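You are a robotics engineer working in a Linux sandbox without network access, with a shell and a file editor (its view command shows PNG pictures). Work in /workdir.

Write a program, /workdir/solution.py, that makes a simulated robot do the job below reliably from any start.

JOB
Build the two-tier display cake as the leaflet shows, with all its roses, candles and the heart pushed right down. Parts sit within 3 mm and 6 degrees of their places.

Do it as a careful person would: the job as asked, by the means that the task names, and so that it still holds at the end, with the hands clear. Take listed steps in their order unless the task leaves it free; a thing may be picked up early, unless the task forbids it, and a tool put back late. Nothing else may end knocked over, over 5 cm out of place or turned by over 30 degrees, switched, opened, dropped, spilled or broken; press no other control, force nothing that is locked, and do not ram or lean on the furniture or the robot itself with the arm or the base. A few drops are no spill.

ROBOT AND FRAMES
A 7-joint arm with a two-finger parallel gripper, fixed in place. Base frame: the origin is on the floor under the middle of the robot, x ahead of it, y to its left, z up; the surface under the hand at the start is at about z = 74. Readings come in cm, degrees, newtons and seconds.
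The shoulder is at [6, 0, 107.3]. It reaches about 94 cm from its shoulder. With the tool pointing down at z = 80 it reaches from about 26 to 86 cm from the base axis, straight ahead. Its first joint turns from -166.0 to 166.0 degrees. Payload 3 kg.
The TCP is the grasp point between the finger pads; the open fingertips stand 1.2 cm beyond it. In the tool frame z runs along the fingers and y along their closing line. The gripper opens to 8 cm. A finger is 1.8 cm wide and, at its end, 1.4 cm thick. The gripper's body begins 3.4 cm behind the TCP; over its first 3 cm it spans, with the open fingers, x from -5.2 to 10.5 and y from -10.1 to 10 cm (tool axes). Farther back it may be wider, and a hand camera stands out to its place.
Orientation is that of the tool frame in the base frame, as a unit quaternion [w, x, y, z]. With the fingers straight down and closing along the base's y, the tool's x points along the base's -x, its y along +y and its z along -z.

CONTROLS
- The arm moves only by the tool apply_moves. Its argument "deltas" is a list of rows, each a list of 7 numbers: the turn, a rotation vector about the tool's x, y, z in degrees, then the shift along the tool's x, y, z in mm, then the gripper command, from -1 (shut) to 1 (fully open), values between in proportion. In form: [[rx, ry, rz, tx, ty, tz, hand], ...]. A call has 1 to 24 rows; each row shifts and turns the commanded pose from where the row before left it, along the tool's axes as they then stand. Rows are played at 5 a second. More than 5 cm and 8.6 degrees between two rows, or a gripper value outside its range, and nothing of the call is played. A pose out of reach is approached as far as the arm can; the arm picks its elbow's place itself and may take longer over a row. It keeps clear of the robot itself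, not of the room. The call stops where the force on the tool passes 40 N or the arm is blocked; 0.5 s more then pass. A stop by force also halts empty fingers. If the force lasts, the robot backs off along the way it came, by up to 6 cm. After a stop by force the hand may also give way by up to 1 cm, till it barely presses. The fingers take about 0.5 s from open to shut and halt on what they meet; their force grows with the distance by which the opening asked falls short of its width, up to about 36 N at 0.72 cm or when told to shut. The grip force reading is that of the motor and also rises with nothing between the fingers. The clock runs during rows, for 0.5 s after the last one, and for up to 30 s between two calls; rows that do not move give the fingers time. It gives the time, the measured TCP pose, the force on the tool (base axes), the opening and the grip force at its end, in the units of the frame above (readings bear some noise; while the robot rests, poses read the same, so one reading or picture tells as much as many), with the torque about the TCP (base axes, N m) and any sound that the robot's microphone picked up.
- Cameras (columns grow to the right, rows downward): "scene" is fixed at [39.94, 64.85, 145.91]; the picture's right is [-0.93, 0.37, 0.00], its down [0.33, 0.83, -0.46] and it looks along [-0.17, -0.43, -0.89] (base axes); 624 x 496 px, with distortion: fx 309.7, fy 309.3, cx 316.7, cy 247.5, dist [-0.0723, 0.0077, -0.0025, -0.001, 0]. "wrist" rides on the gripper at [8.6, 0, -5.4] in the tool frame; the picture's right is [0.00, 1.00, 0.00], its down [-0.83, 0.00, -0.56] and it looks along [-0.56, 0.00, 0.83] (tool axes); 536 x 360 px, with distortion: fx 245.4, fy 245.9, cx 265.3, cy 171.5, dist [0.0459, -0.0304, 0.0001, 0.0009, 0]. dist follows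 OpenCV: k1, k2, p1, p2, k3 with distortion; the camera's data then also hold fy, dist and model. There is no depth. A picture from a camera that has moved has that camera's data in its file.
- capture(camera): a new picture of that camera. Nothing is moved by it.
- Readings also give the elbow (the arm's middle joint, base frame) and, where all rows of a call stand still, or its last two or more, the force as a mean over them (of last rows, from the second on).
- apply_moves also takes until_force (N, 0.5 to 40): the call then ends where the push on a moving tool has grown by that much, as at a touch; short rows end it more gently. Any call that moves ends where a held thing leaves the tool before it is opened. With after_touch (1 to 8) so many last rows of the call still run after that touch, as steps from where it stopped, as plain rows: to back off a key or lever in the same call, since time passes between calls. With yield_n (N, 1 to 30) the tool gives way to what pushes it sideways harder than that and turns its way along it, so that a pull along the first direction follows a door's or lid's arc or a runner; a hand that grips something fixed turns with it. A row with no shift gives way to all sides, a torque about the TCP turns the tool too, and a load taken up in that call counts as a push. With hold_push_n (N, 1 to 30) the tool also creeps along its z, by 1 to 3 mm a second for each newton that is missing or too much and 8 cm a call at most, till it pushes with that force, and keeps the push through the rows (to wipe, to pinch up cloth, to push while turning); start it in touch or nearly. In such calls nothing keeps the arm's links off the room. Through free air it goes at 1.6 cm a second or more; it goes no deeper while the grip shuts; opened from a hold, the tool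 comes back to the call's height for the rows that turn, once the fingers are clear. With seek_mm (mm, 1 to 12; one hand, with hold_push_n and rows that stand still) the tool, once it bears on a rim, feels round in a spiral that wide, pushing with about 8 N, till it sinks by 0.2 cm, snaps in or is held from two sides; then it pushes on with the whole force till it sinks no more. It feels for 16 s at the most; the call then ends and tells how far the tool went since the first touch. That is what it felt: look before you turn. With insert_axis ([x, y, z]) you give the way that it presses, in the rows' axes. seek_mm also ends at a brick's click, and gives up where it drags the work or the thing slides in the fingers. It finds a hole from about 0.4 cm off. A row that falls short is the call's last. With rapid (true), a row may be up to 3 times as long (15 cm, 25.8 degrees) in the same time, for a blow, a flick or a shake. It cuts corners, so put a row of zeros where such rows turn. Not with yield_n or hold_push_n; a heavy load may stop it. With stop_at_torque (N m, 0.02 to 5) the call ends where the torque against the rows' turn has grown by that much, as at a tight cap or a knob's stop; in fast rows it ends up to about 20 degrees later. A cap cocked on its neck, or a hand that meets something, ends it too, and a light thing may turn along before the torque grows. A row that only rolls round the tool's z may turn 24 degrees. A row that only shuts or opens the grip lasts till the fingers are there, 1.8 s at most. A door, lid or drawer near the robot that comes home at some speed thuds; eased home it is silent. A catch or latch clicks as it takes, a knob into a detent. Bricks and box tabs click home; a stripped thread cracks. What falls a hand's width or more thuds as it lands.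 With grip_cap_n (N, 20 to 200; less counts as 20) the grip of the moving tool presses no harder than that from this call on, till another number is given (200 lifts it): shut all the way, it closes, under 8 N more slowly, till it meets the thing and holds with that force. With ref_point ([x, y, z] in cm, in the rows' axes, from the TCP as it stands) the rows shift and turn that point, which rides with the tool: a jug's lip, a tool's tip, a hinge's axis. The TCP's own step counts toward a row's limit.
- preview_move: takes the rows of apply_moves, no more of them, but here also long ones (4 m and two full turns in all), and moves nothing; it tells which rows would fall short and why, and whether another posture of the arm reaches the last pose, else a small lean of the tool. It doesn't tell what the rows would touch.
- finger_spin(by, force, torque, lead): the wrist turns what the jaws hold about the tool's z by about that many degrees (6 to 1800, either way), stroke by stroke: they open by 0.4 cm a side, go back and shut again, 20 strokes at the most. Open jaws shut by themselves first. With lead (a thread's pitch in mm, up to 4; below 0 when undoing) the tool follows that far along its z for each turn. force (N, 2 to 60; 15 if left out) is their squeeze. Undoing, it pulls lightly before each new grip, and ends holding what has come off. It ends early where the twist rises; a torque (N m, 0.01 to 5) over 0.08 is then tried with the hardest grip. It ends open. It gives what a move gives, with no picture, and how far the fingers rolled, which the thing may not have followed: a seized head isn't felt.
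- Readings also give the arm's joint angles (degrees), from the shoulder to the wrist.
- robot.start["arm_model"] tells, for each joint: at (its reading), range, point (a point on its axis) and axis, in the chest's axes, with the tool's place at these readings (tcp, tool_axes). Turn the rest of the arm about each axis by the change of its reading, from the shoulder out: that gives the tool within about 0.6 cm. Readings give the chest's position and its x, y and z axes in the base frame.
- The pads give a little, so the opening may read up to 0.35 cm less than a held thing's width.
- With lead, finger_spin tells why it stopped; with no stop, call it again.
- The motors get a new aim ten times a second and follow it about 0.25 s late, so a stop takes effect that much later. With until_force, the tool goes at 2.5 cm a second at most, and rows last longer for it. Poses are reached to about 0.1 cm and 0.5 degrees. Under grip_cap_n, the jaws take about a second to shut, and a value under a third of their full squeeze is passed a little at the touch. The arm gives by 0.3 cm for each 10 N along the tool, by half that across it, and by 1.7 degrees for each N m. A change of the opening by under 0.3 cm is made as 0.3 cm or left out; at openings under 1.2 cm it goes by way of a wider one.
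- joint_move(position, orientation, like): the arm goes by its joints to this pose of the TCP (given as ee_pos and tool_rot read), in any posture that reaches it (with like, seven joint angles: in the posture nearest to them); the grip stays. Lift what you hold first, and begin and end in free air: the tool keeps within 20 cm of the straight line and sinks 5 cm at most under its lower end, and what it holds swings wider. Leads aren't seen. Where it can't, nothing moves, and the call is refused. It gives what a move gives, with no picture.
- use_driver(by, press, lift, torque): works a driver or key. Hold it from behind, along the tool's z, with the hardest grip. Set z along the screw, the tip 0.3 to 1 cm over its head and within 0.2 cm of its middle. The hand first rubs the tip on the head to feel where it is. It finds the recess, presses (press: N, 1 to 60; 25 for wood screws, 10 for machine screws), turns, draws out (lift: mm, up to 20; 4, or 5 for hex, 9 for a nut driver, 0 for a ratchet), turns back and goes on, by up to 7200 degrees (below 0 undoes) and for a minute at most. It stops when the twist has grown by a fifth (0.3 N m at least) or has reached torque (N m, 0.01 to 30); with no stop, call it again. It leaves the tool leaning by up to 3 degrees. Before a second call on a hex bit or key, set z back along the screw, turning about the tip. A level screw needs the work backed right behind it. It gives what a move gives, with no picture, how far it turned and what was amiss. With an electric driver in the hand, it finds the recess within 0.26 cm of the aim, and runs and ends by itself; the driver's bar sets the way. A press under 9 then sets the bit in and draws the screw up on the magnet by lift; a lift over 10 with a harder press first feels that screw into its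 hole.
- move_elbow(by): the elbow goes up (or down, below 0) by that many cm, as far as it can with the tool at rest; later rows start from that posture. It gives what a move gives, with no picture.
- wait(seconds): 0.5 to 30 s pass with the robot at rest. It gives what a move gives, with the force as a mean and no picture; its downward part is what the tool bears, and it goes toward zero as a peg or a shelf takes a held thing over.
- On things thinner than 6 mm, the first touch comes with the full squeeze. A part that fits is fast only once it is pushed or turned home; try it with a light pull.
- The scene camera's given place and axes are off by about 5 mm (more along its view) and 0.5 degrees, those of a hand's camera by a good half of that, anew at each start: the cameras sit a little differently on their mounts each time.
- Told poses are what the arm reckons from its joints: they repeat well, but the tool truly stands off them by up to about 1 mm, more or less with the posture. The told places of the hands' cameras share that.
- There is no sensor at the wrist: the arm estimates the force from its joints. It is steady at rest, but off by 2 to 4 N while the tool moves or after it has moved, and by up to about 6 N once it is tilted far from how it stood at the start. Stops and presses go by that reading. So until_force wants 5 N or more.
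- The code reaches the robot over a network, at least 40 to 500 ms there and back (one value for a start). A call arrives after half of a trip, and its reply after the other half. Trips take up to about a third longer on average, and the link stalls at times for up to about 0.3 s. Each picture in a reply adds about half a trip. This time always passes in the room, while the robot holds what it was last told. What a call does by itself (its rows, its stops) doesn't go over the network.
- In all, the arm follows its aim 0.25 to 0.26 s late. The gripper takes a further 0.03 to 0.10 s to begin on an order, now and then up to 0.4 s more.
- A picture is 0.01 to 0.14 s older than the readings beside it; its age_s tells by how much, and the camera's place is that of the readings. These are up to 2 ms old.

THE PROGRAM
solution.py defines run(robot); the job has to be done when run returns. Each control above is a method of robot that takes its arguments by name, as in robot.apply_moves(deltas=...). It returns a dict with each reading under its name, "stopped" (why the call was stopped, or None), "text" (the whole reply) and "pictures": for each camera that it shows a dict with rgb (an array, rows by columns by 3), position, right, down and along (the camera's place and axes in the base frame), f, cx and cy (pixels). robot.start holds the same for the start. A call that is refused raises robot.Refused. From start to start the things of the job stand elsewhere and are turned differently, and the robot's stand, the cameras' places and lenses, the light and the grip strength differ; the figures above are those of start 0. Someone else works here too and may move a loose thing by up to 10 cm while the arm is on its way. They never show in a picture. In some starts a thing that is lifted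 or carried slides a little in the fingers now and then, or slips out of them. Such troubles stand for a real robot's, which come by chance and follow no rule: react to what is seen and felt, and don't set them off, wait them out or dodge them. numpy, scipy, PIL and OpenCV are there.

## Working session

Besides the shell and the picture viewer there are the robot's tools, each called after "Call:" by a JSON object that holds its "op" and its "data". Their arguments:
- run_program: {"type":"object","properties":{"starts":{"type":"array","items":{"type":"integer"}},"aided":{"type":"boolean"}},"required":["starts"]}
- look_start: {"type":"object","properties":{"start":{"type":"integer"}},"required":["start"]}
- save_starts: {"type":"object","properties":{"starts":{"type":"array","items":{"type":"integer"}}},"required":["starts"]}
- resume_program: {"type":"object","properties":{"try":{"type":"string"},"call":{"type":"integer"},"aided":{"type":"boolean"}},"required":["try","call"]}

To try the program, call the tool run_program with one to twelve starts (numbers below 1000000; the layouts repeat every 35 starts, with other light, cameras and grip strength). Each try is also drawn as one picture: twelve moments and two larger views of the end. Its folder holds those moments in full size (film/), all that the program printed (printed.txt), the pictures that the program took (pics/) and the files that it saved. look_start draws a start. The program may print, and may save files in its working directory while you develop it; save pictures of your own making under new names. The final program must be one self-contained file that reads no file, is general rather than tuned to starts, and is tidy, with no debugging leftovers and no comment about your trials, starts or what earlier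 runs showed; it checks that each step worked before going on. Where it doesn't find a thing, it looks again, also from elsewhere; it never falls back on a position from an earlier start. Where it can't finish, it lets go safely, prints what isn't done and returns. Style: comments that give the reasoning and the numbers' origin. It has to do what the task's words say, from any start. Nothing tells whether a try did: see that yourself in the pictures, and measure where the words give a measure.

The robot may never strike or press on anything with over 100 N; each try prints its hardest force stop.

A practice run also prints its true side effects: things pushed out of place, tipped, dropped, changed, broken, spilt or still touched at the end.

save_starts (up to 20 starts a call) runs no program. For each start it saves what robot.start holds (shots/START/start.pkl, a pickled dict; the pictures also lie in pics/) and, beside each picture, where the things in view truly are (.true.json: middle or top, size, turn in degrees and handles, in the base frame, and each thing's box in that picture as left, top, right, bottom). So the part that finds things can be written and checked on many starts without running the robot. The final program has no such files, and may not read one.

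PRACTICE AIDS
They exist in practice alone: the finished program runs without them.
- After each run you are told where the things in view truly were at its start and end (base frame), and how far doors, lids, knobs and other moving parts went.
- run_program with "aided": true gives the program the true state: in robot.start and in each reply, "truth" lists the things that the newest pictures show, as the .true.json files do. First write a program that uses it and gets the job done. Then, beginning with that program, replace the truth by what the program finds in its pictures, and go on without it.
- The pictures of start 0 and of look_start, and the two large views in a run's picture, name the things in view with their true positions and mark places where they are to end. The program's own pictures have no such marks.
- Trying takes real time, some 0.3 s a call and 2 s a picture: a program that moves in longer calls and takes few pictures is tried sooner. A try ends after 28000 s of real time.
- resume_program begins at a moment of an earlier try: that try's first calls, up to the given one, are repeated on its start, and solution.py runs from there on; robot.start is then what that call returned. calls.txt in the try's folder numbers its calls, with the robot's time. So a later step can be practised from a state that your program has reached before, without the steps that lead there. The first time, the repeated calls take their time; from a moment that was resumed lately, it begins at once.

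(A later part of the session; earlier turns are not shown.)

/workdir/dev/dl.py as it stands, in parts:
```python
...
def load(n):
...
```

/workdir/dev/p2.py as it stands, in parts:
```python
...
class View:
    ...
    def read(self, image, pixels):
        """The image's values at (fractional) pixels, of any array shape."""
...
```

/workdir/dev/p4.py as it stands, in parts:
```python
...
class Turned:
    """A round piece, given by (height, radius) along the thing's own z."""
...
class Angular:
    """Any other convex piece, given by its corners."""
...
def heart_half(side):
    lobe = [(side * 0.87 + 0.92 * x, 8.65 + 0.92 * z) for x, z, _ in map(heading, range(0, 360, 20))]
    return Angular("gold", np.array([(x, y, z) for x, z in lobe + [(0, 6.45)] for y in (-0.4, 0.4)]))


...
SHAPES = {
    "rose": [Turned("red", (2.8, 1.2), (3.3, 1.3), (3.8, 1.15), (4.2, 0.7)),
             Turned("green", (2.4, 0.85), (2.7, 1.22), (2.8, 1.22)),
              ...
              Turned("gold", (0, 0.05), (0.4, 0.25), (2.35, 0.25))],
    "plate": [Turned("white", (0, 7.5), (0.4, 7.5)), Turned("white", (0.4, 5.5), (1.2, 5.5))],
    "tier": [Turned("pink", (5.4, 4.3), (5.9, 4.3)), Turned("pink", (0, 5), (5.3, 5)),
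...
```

```bash
cd /workdir; cat dev/x1.py dev/x2.py dev/x3.py; cat tmp/s1.py tmp/s2.py dev/dl.py tmp/sd.py tmp/last.sh dev/lay.py
```

```text
def run(robot):
    x = X(robot); arm, pilot = x.arm, x.pilot
    try:
        x.begin()
        for k, off in enumerate((0, 0.12, 0.2, 0.28)):
            T = x.both(); x.world(T)
            t = [t for t in T if t["name"] == "sugar rose" and t["centre"][2] < 78][0]
            g = at_height(t["centre"], 74.6 + 3.85)
            c = [(abs(a) / 10, g, frame(-UP, heading(y)) @ turn([0, 1, 0], a), None) for y in range(0, 360, 15) for a in (0, 12, -12, 24, -24)]
            cost, p, R, _, q = pilot.choose(c, 3.5, (t["key"],), floors=("block",), rise=7)
            print("rose", k, round(cost, 2), "tilt", round(angle_between(R[:, 2], -UP)), pilot.room(p, R, 3.5, (t["key"],)))
            arm.set_opening(3.5); pilot.travel(p + UP * 7, R, q); x.snap("rose hover"); arm.glide(p + UP, R); arm.settle(p + UP, R); arm.feel(-UP, pace=0.25); arm.squeeze(); x.st("  grip")
            tip = arm.R.T @ (at_height(t["centre"], 74.6) - arm.p); axis = arm.R.T @ UP
            x.snap("rose grip"); arm.shift(UP * 4, pace=1); x.snap("rose lifted"); del pilot.solids[t["key"]]; pilot.load = np.array([tip])
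            hole = x.C + x.F @ ROSE_HOLES[(k + 1) % 4]
            c = []
            for y in range(0, 360, 15):
                Ri = turn(UP, y) @ swing(R @ axis, UP) @ R; c.append((0, hole - UP * 2.4 - Ri @ tip, Ri, None))
            cost, p, R, _, q = pilot.choose(c, 3.5, (), NO_LOAD, ('cake',), rise=6)
            p = p + R[:, 1] * off
            pilot.travel(p + UP * 6, R, q); x.snap("rose over"); arm.glide(p + UP * 2.8, R); arm.settle(p + UP * 2.8, R); x.snap("rose near"); x.tell("sugar rose", hole)
            x.profile(3.6); x.snap("rose in"); x.tell("sugar rose", hole)
            arm.set_opening(3.8); pilot.load = NO_LOAD; arm.shift(UP * 7); x.snap("rose done"); x.tell("sugar rose", hole)
    finally:
        x.save()

def lying_grasps(point, to_tip, tilts, rolls, floor):
    out = []
    for flip in (1, -1):
        for a in tilts:
            for r in rolls:
                z = -UP * np.cos(np.radians(a)) + to_tip * np.sin(np.radians(a))
                R = turn(to_tip, r) @ frame(z, flip * (to_tip + UP))
                p = point - R[:, 2] * 0.35
                low = (hand_points(2.0) @ R.T + p)[:, 2].min()
                lift = max(0, floor + 0.12 - low)
                out.append((abs(r) / 10 + abs(a - 45) / 20, p + UP * lift, R, lift))
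    return out
def run(robot):
    x = X(robot); arm, pilot = x.arm, x.pilot
    x.mount = np.array(MOUNT); x.frame_up(np.array([63.5, -8.1, 82.2]), 0.1)
    try:
        x.world(x.both())
        for k, off in enumerate((0, 0.15, 0.25, 0.1)):
            v = x.look("top", x.C, 22); h, px, c, y = sight_holes(v, x.C, 0, CAKE_HOLES, CAKE_BORES)
            h, px = h[np.linalg.norm(h, axis=1) < 7], px[np.linalg.norm(h, axis=1) < 7]
            g = least_squares(lambda u: np.r_[hole_misses(v, h, px, at_height(u, CAKE_TOP), u[2]), 3 * u[2]], [*x.C[:2], 0]); x.frame_up(at_height(g.x, CAKE_TOP), g.x[2]); print("cake", len(h), g.x)
            T = x.both(); x.world(T)
            t = [t for t in T if t["name"] == "cake pillar" and t["centre"][2] < 78][0]
            a = heading(t["yaw"] + 90); tipw = np.array(t["centre"]) + a * 4.15
            c = [c for c in lying_grasps(tipw - a * 5.0, a, (30, 40, 45, 50), (0, 10, -10), TABLE) if c[3] < 0.85]
            cost, p, R, lift, q = pilot.choose(c, 3.5, (t["key"],), rise=7)
            print("pillar", k, round(cost, 2), "tilt", round(angle_between(R[:, 2], -UP)), "lift", lift, "cam up", R[2, 0])
            arm.set_opening(3.5); pilot.travel(p + UP * 7, R, q); x.snap("pillar hover"); arm.glide(p + UP, R); arm.settle(p + UP, R); arm.feel(-UP, pace=0.25); arm.squeeze(); x.st("  grip")
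            tip = arm.R.T @ (tipw - arm.p); axis = arm.R.T @ -a
            x.snap("pillar grip"); arm.shift(UP * 5, pace=1); x.snap("pillar lifted"); x.tell("cake pillar", arm.p); del pilot.solids[t["key"]]; pilot.load = np.array([tip, tip + axis * 8.3])
            hole = x.C + x.F @ PILLAR_HOLES[k]
            c = []
            for y in range(0, 360, 10):
                Ri = turn(UP, y) @ swing(R @ axis, UP) @ R; c.append((0, hole - UP * 2.35 - Ri @ tip, Ri, y))
            cost, p, R, y, q = pilot.choose(c, 3.5, (), NO_LOAD, ("cake",), rise=6)
            print("  insert", round(cost, 2), "hand az rel", round(wrap(azimuth(-R[:, 2]) - azimuth(hole - x.C))), pilot.room(p, R, 3.5, (), NO_LOAD, ("cake",)), q.round())
            p = p + R[:, 1] * off
            pilot.travel(p + UP * 6, R, q); x.snap("pillar over"); arm.glide(p + UP * 2.8, R); arm.settle(p + UP * 2.8, R); x.snap("pillar near"); x.tell("cake pillar", hole)
            x.profile(3.6, 0.2); x.snap("pillar in"); x.tell("cake pillar", hole)
            arm.set_opening(3.6); pilot.load = NO_LOAD; arm.shift(UP * 7); x.snap("pillar done"); x.tell("cake pillar", hole); x.world(x.both())
        x.look("top", x.C, 22); x.look("slant", x.C, 24, (35,))
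    finally:
        x.save()

def tier_grasps(top, slope=20, rolls=(42, 46, 50)):
    out = []
    w = 5 / np.cos(np.radians(slope)) + 0.3
    for b in range(0, 360, 15):
        down = heading(b) * np.cos(np.radians(slope)) - UP * np.sin(np.radians(slope))
        for side in (1, -1):
            y = side * down; z0 = unit(-UP + y * y[2]); x0 = np.cross(y, z0)
            for th in rolls:
                z = z0 * np.cos(np.radians(th)) + x0 * np.sin(np.radians(th)); R = np.column_stack([np.cross(y, z), y, z])
                out.append((abs(th - 46) / 10, top - R @ [-0.85, -side * w / 2, 1.15], R, (b, side, th)))
    return out, w
def run(robot):
    x = X(robot); arm, pilot = x.arm, x.pilot
    x.mount = np.array(MOUNT); x.frame_up(np.array([63.47, -8.12, 82.2]), 0.1)
    try:
        T = x.both(); x.world(T)
        t = [t for t in T if t["name"] == "separator plate"][0]; P = at_height(t["centre"], 77.4); c = []
        for k in range(4):
            for d in (0, -15, 15):
                out = heading(t["yaw"] + 90 * k + d)
                for s in (1, -1):
                    for a in (0, 15, -15, 30, -30):
                        R = turn(out, a) @ frame(-UP, s * np.cross(out, UP)); low = (FINGER @ R.T)[:, 2].min()
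                        c.append((abs(a) / 10 + abs(d) / 30, P + out * 5.33 + UP * (0.15 - low), R, None))
        cost, p, R, _, q = pilot.choose(c, 2.0, (t["key"],), rise=7); print("plate", cost, angle_between(R[:, 2], -UP))
        arm.set_opening(2.0); pilot.travel(p + UP * 7, R, q); x.snap("plate hover"); arm.glide(p + UP, R); arm.settle(p + UP, R); print(arm.feel(-UP * 1.5, pace=0.1), arm.p - p); arm.shift(UP * 0.25, pace=0.2); arm.squeeze(); x.st("  grip"); print(arm.p - p)
        cen = arm.R.T @ (P - arm.p); Rp = arm.R.T @ turn(UP, t["yaw"]); x.snap("plate grip"); arm.shift(UP * 0.6, pace=0.15); arm.shift(UP * 5, pace=1); x.snap("plate lifted"); x.tell("separator plate", arm.p + arm.R @ cen); x.st("lifted")
        del pilot.solids[t["key"]]; pilot.load = cen + np.array([heading(a) * 7.5 for a in range(0, 360, 20)]) @ Rp.T
        c = []
        for k in range(4):
            Ri = x.F @ turn(UP, 90 * k) @ Rp.T; c.append((angle_of(Ri.T @ arm.R) / 90, at_height(x.C, 87.65) - Ri @ cen, Ri, k))
        cost, p, R, k, q = pilot.choose(c, 2.0, (), NO_LOAD, rise=7); print("place", cost, k)
        pilot.travel(p + UP * 7, R, q); x.snap("plate over"); x.tell("separator plate", x.C)
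        for off in ((0.3, 0), (0, 0.2), (-0.15, 0), (0, 0)):
            o = np.array([*off, 0]); arm.glide(p + o + UP * 1.5, R); arm.settle(p + o + UP * 1.5, R); x.snap("plate near"); x.tell("separator plate", x.C); x.profile(2.0, 0.15, 9); x.snap("plate in"); x.tell("separator plate", x.C); x.tell("display cake", x.C)
            if any(off): arm.shift(UP * 1.5, pace=0.3)
        arm.set_opening(2.0); pilot.load = NO_LOAD; arm.shift(UP * 7); x.snap("plate done"); x.tell("separator plate", x.C); T = x.both(); x.world(T)
        x.look("plate top", at_height(x.C, 87.6), 20)
        t = [t for t in T if t["name"] == "top tier"][0]; top = at_height(t["centre"], 79.5)
        pilot.solids[t["key"]] = [Can(at_height(top, 74), top - UP * 0.3, 4.8)]
        c, w = tier_grasps(top); cost, p, R, note, q = pilot.choose(c, w, (), floors=(t["key"],), rise=7); print("tier", cost, note)
        arm.set_opening(w); pilot.travel(p + UP * 7, R, q); x.snap("tier hover"); arm.glide(p + UP * 0.6, R); arm.settle(p + UP * 0.6, R); print(arm.feel(-UP * 1.2, pace=0.06), arm.p - p); x.st("touch"); arm.squeeze(20); x.st("  grip")
        cen = arm.R.T @ (top - arm.p); Rp = arm.R.T @ turn(UP, t["yaw"]); x.snap("tier grip"); x.tell("top tier", top); arm.shift(UP * 0.6, pace=0.1); arm.shift(UP * 3, pace=0.5); x.snap("tier lifted"); x.tell("top tier", arm.p + arm.R @ cen); x.st("lifted")
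        del pilot.solids[t["key"]]; R = arm.R
        arm.glide(at_height(arm.p, 93.15 + 3 + (arm.p - (arm.p + R @ cen))[2]), pace=1.5); x.snap("tier high"); x.tell("top tier", arm.p + arm.R @ cen)
        p = at_height(x.C, 93.15) - R @ cen; arm.glide(p + UP * 3, R, pace=1.5); x.snap("tier over"); x.tell("top tier", x.C); x.st("over")
        tt = [t for t in x.T if t["name"] == "top tier"][0]; o = level(x.C - np.array(tt["centre"]))
        arm.glide(p + o + UP * 1.5, R); arm.settle(p + o + UP * 1.5, R); x.snap("tier near"); x.profile(2.4, 0.15, 6); x.snap("tier in"); x.tell("top tier", x.C)
        arm.set_opening(w + 0.6); x.snap("tier open"); x.tell("top tier", x.C); arm.shift(UP * 7); x.snap("tier done"); x.tell("top tier", x.C); x.world(x.both()); x.look("tier top", at_height(x.C, 93.15), 18)
    finally:
        x.save()
exec(''.join(open('/workdir/dev/%s.py'%p).read() for p in ('p1','p2','p3','p4','dl')))
NM={'pillar':'cake pillar','heart':'heart topper','rose':'sugar rose','tier':'top tier','plate':'separator plate','candle':'cake candle'}
def draw(v,things,screens=()):
    im=cv2.resize(v.rgb,None,fx=2,fy=2,interpolation=cv2.INTER_CUBIC).clip(0,255).astype(np.uint8).copy()
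    for t in things:
        pl,n,k=outline(t,v,screens)
        for u in v.project(t.point(pl)): cv2.circle(im,tuple(np.round(u*2+.5).astype(int)),1,(0,255,0),-1)
    im[cv2.morphologyEx(cv2.resize(v.hidden.astype(np.uint8),None,fx=2,fy=2),cv2.MORPH_GRADIENT,np.ones((2,2)))>0]=(0,200,255)
    return im
if __name__=='__main__':
  for n in [int(a) for a in sys.argv[1:]]:
    D=load(n); V=[v for nm,v in D['V'] if nm[:2]=='o_']; F=D['F']; C=at_height(D['C'],74)
    cake=Thing('cake',C,F); leaf=Thing('leaflet',C+F[:,1]*20.7,F@turn([1,0,0],-30))
    f=Fit(leaf,V,np.array([3,3,.05,5,.2,10]),cake.solids,(12,8,4,2,2),axes=F,pivot=leaf.p); leaf=f.thing
    print(n,'leaf',F.T@(leaf.p-C),round(angle_between(leaf.axis,UP),1),round(wrap(leaf.yaw-cake.yaw),1),'%.2f %.2f'%(f.support,f.contrast))
    known=[cake,leaf]
    for kind in ('tier','plate','block','bar','pillar','heart','rose','candle'):
        t0=time.time(); c=search(kind,V,known,C,62); t1=time.time(); out=[]; fits=[]
        for t in c[:9 if kind=='pillar' else 3]:
            f=Fit(t,V,ON_SURFACE,[s for k in known for s in k.solids]); fits.append(f)
            tr=[np.array(u['centre']) for u in D['truth'] if u['name']==NM.get(kind)]
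            e=min(np.linalg.norm(u-f.thing.middle) for u in tr) if tr else -1
            out.append('%.2f/%.2f/%d e%.1f'%(f.support,f.contrast,f.count,e))
        print('  ',kind,len(c),'%.1fs %.1fs'%(t1-t0,time.time()-t1),' | '.join(out))
        if kind in('tier','plate','block','bar'): known.append(max(fits,key=lambda f:f.support*f.contrast).thing)
        elif kind!='candle': known+=[f.thing for f in fits if f.support*f.contrast>.15]
    cv2.imwrite('/workdir/tmp/a.png',np.hstack([draw(v,known) for v in V[:1]])[...,::-1])
__name__='x'
exec(open('/workdir/tmp/s1.py').read())
exec(open('/workdir/dev/x_m.py').read())
def views(run):
    out=[]
    for nm,pic,p,R,q,w,T,_ in pickle.load(open('/workdir/runs/%s/data.pkl'%run,'rb'))['data']:
        v=View(pic,np.array(MOUNT)); v.hide_fingers(p,R,w); v.p,v.R,v.T,v.w,v.nm=p,R,T,w,nm; out.append(v)
    return out
def resid(f):
    t=f.thing; o=[]
    for v in f.views:
        pl,n,k=outline(t,v,f.screens); m,s,c=edges(t,v,pl,n,k,2); d=(t.point(pl)-v.place)@v.axes[:,2]/245
        o+=['%d:%+.2f'%(j,np.median((m*d)[(k==j)&(s>10)])) for j in np.unique(k) if ((k==j)&(s>10)).sum()>3]
    return ' '.join(o)
def rep(tag,f,v,name):
    t=f.thing; tr=[u for u in v.T if u['name']==name]; u=min(tr,key=lambda u:np.linalg.norm(u['centre']-t.middle)) if tr else None
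    print('%-12s'%tag,'%.2f/%.2f/%d'%(f.support,f.contrast,f.count),'chg',f.change*np.r_[f.slack[:3],np.degrees(f.slack[3:])],'tilt %.0f'%angle_between(t.axis,UP),u and ('true %d'%u['tilt'],t.middle-u['centre']),resid(f))
def inhand(t,v0,v,slack):
    t=t.moved(v.p-v0.p,v.R@v0.R.T,v0.p); return Fit(t,[v],np.array(slack),axes=v.R,pivot=v.p+v.R[:,2]*.4,spans=(10,6,4,3,2,2))
V=views('026_start2'); ims=[]
t=search('heart',[V[7]],[],np.array([46,-22,74.]),8)[0]; f=Fit(t,[V[7]],ON_SURFACE); rep('heart',f,V[7],'heart topper')
f=Fit(f.thing,[V[7],V[9]],np.array([1,1,.5,5,5,10])); rep('heart 2v',f,V[7],'heart topper'); ims.append(draw(V[7],[f.thing])); h=f.thing
for i in (10,11,12,13):
    f=inhand(h,V[10],V[i],[.25,.1,.25,2,10,2]); rep(V[i].nm,f,V[i],'heart topper')
    if i==12: ims.append(draw(V[i],[f.thing]))
c=Thing('candle',[69.4,-31.9,74.6]); f=Fit(c,[V[15],V[16]],np.array([1,1,.3,2,2,1])); rep('candle',f,V[16],'cake candle'); c=f.thing
for i in (17,18,19,20):
    f=inhand(c,V[17],V[i],[.15,.1,.3,2,5,2]); rep(V[i].nm,f,V[i],'cake candle')
    if i==19: ims.append(draw(V[i],[f.thing]))
c=Thing('tier',[75.3,8.8,74]); f=Fit(c,[V[0]],ON_SURFACE); rep('tier',f,V[0],'top tier'); c=f.thing
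for i in (1,2,3,4):
    f=inhand(c,V[1],V[i],[.1,.1,.1,3,3,3]); rep(V[i].nm,f,V[i],'top tier')
    if i==3: ims.append(draw(V[i],[f.thing]))
V=views('017_start2')
for j in (5,12):
    u=min([u for u in V[j].T if u['name']=='sugar rose'],key=lambda u:np.linalg.norm(u['centre']-V[j].p)); f=Fit(Thing('rose',at_height(u['centre'],74.6)),[V[j]],ON_SURFACE); rep('rose',f,V[j],'sugar rose'); c=f.thing
    for i in (2,4):
        f=inhand(c,V[j+1],V[j+i],[.15,.1,.3,2,8,2]); rep(V[j+i].nm,f,V[j+i],'sugar rose')
ims.append(draw(V[j+i],[f.thing]))
V=views('018_start2')
for j in [i for i,v in enumerate(V) if v.nm=='pillar hover'][:3]:
    f=Fit(search('pillar',[V[j]],[],V[j].p,5)[0],[V[j]],ON_SURFACE); rep('pillar',f,V[j],'cake pillar'); c=f.thing
    for i in (2,4):
        f=inhand(c,V[j+1],V[j+i],[.25,.1,.25,2,10,2]); rep(V[j+i].nm,f,V[j+i],'cake pillar')
ims.append(draw(V[j+i],[f.thing]))
ims=[im[40:720,300:760] for im in ims]
cv2.imwrite('/workdir/tmp/a.png',np.vstack([np.hstack(ims[:3]),np.hstack(ims[3:])])[...,::-1])
import pickle,time,glob,sys,os
np.set_printoptions(precision=2,suppress=True,linewidth=200)
def load(n):
    d=sorted(glob.glob(f'/workdir/runs/01[45]_start{n}/data.pkl'))[-1]; D=pickle.load(open(d,'rb'))
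    D['V']=[(nm,View(p)) for nm,p,*_ in D['data']]
    cal=[v for nm,v in D['V'] if nm[:3]=='cal']; top=[v for nm,v in D['V'] if nm=='top'][0]
    c,y=spot_cake(top)[0]
    D['mount'],D['C'],D['yaw'],D['rms']=calibrate(cal,c,y)
    for (nm,v),d in zip(D['V'],D['data']):
        v.remount(D['mount']); v.tool=d[2:4]
        v.hide_fingers(d[2],d[3],8.0)
    Y=heading(azimuth(D['F'][:,1])+wrap(D['yaw']-azimuth(D['F'][:,1]),90)); D['F']=np.column_stack([np.cross(Y,UP),Y,UP])
    return D
ALL=[0,1,3,5,13,16,17,22,23,27,33]
import pickle,cv2,numpy as np,sys
D=pickle.load(open(sys.argv[1]+'/data.pkl','rb'))['data']; sel=[int(x) for x in sys.argv[2].split(',')] if sys.argv[2]!='all' else range(len(D)); sc=float(sys.argv[3]); nc=int(sys.argv[4])
ims=[]
for i in sel:
    n,p=D[i][:2]; im=cv2.resize(p['rgb'][:,:,::-1],(int(536*sc),int(360*sc)),interpolation=cv2.INTER_CUBIC if sc>1 else cv2.INTER_AREA); cv2.putText(im,'%d %s'%(i,n),(5,20),0,0.6,(0,255,255),2); ims.append(im)
while len(ims)%nc: ims.append(ims[0]*0)
cv2.imwrite('/workdir/tmp/a.png',np.vstack([np.hstack(ims[i:i+nc]) for i in range(0,len(ims),nc)]))
d=$(ls -d /workdir/runs/*/ | tail -1); echo $d; cat $d/printed.txt | cut -c1-${1:-220}
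import json,numpy as np
def truth(n):
    T={}
    for cam in('scene','wrist'):
        d=json.load(open(f'/workdir/shots/{n}/pics/000_{cam}.true.json'))
        for t in (d if isinstance(d,list) else d['things']): T[(t['name'],tuple(t['centre']))]=t
    return list(T.values())
if __name__=='__main__':
    d=json.load(open('/workdir/shots/0/pics/000_scene.true.json')); print({k:(v if k!='things' else '') for k,v in d.items()})
    for n in range(35):
        T=truth(n); c=[t for t in T if t['name']=='display cake'][0]; a=np.radians(c['yaw']); C=np.array(c['centre'][:2])
        M=np.array([[np.cos(a),np.sin(a)],[-np.sin(a),np.cos(a)]])
        f=lambda t:'(%.0f,%.0f|%d)'%(*(M@(np.array(t['centre'][:2])-C)),(t['yaw']-c['yaw']+180)%360-180)
        g=lambda nm:' '.join(f(t) for t in T if t['name']==nm)
        print(n,'yaw',c['yaw'],'sh(%.0f,%.0f)'%tuple(M@(np.array([6,0])-C)),'tier',g('top tier'),'pl',g('separator plate'),'H',g('heart topper'),'P',g('cake pillar'))
```

View /workdir/start0/pics/000_scene.png

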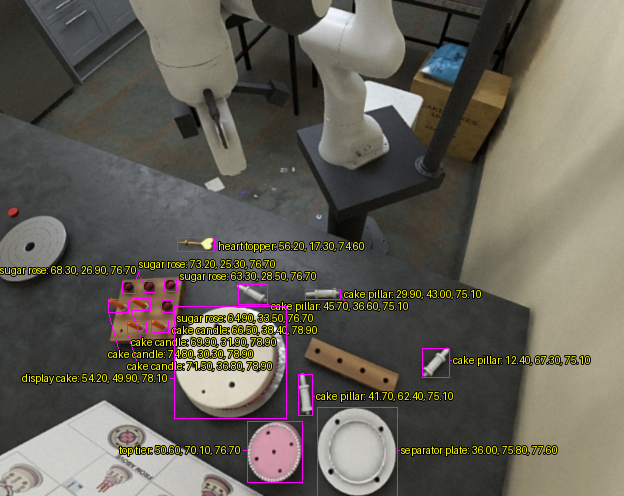

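```bash
cd /workdir/dev; python3 - <<'E'
s=open('p4.py').read()
s=s.replace('''    lobe = [(side * 0.87 + 0.92 * x, 8.65 + 0.92 * z) for x, z, _ in map(heading, range(0, 360, 20))]
    return Angular("gold", np.array([(x, y, z) for x, z in lobe + [(0, 6.45)] for y in (-0.4, 0.4)]))''','''    lobe = [(side * 0.87 + 0.88 * x, 8.67 + 0.88 * z) for x, z, _ in map(heading, range(0, 360, 20))]
    return Angular("gold", np.array([(x, y, z) for x, z in lobe + [(0, 6.56)] for y in (-0.42, 0.42)]))''')
a=s.index('    "rose": [Turned'); b=s.index('    "plate": [Turned')
s=s[:a]+'''    "rose": [Turned("red", (2.8, 1.16), (3.3, 1.3), (3.8, 1.19), (4.1, 0.88)),
             Turned("green", (2.4, 0.85), (2.75, 1.26), (2.8, 1.26)),
             Turned("white", (0, 0.05), (0.47, 0.27), (2.4, 0.27))],
    "pillar": [Turned("white", (3.17, 0.85), (6.72, 0.85)),
               Turned("white", (0.04, 0.3), (0.45, 0.5), (2.45, 0.5)),
               Turned("white", (2.45, 1.1), (2.97, 1.1), (3.17, 0.85)),
               Turned("white", (6.72, 0.85), (6.97, 1.1), (7.48, 1.1)),
               Turned("white", (7.48, 0.4), (8.15, 0.4), (8.36, 0.25))],
    "candle": [Turned("orange", (3.5, 0.55), (8.4, 0.55), (8.73, 0.3)),
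               Turned("white", (2.6, 0.76), (3.5, 0.76)),
               Turned("white", (0, 0.05), (0.38, 0.24), (2.6, 0.24))],
    "heart": [heart_half(1), heart_half(-1),
              Turned("gold", (2.75, 0.23), (6.9, 0.23)),
              Turned("gold", (2.4, 0.67), (2.75, 0.67)),
              Turned("gold", (0, 0.05), (0.4, 0.21), (2.4, 0.21))],
'''+s[b:]
open('p4.py','w').write(s)
E
python3 lay.py | cut -c1-170; cat ../shots/0/pics/000_scene.true.json | head -c 1500
```

```text
{'time_s': 0.0, 'things': ''}
0 yaw -45.0 sh(1,-69) tier (-17,12|0) pl (-31,5|14) H (24,-22|-69) P (-12,-22|-64) (-18,0|33) (3,-15|-95) (-42,-17|155)
1 yaw -90.0 sh(-8,-58) tier (-17,11|0) pl (-36,7|33) H (23,-19|-45) P (-2,-22|80) (-18,-20|-70) (-6,17|130) (4,15|-59)
2 yaw -90.0 sh(-8,-58) tier (-17,12|0) pl (-33,6|44) H (14,-17|-16) P (-42,-10|-28) (-29,-28|4) (-9,-28|-52) (-33,-19|49)
{"time_s": 0.0, "things": [{"name": "cake pillar", "centre": [29.9, 43.0, 75.1], "size": [2.2, 2.2, 8.3], "yaw": -109.0, "tilt": 90, "foot_top_z": [74.0, 76.2], "box": [305, 289, 340, 299]}, {"name": "sugar rose", "centre": [63.3, 28.5, 76.7], "size": [2.6, 2.6, 4.2], "yaw": -18.0, "tilt": 0, "foot_top_z": [74.6, 78.8], "box": [164, 279, 176, 291]}, {"name": "cake pillar", "centre": [41.7, 62.4, 75.1], "size": [2.2, 2.2, 8.3], "yaw": -12.0, "tilt": 90, "foot_top_z": [73.6, 76.6], "box": [298, 374, 312, 415]}, {"name": "sugar rose", "centre": [68.3, 26.9, 76.7], "size": [2.6, 2.6, 4.2], "yaw": -18.0, "tilt": 0, "foot_top_z": [74.6, 78.8], "box": [143, 281, 155, 292]}, {"name": "cake pillar", "centre": [45.7, 36.6, 75.1], "size": [2.2, 2.2, 8.3], "yaw": -140.0, "tilt": 90, "foot_top_z": [74.0, 76.2], "box": [238, 284, 267, 304]}, {"name": "sugar rose", "centre": [73.2, 25.3, 76.7], "size": [2.6, 2.6, 4.2],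 "yaw": -18.0, "tilt": 0, "foot_top_z": [74.6, 78.8], "box": [122, 281, 135, 293]}, {"name": "cake pillar", "centre": [12.4, 67.3, 75.1], "size": [2.2, 2.2, 8.3], "yaw": 110.0, "tilt": 90, "foot_top_z": [74.0, 76.2], "box": [422, 348, 449, 377]}, {"name": "sugar rose", "centre": [64.9, 33.5, 76.7], "size": [2.6, 2.6, 4.2], "yaw": -18.0, "tilt": 0, "foot_top_z": [74.6, 78.8], "box": [161, 300, 173, 312]}, {"name": "separator plate", "centre": [36.0, 75.8, 77.6], "size": [15.0, 15.0, 1.2], "yaw": -31.0, "tilt": 0, "foot_top_z": [77.0, 78.2], "box": [317, 407, 397, 496]}, {"name"Traceback (most recent call last):
  File "/workdir/dev/lay.py", line 11, in <module>
    T=truth(n); c=[t for t in T if t['name']=='display cake'][0]; a=np.radians(c['yaw']); C=np.array(c['centre'][:2])
                  ~~~~~~~~~~~~~~~~~~~~~~~~~~~~~~~~~~~~~~~~~~~^^^
IndexError: list index out of range
```

```bash
cd /workdir; rm -f tmp/a.png; python3 - <<'E'
import pickle
D=pickle.load(open('runs/019_start2/data.pkl','rb'))['data']
print([(i,d[0]) for i,d in enumerate(D)])
E
python3 tmp/sd.py runs/019_start2 0,3,12,13 1 2; sed -n 1,12p runs/026_start2/calls.txt | cut -c1-200
```

```text
[(0, 'plate hover'), (1, 'plate grip'), (2, 'plate lifted'), (3, 'plate over'), (4, 'plate near'), (5, 'plate in'), (6, 'plate near'), (7, 'plate in'), (8, 'plate near'), (9, 'plate in'), (10, 'plate near'), (11, 'plate in'), (12, 'plate done'), (13, 'plate top'), (14, 'tier hover'), (15, 'tier grip'), (16, 'tier lifted'), (17, 'tier high'), (18, 'tier over'), (19, 'tier near'), (20, 'tier in'), (21, 'tier open'), (22, 'tier done'), (23, 'tier top')]
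1 2.6 s joint_move
2 2.8 s capture
3 7.7 s joint_move
4 7.8 s capture
5 10.0 s apply_moves
6 10.1 s capture
7 12.3 s apply_moves
8 12.4 s capture
9 14.6 s apply_moves
10 14.7 s capture
11 15.1 s capture
12 15.3 s capture
```

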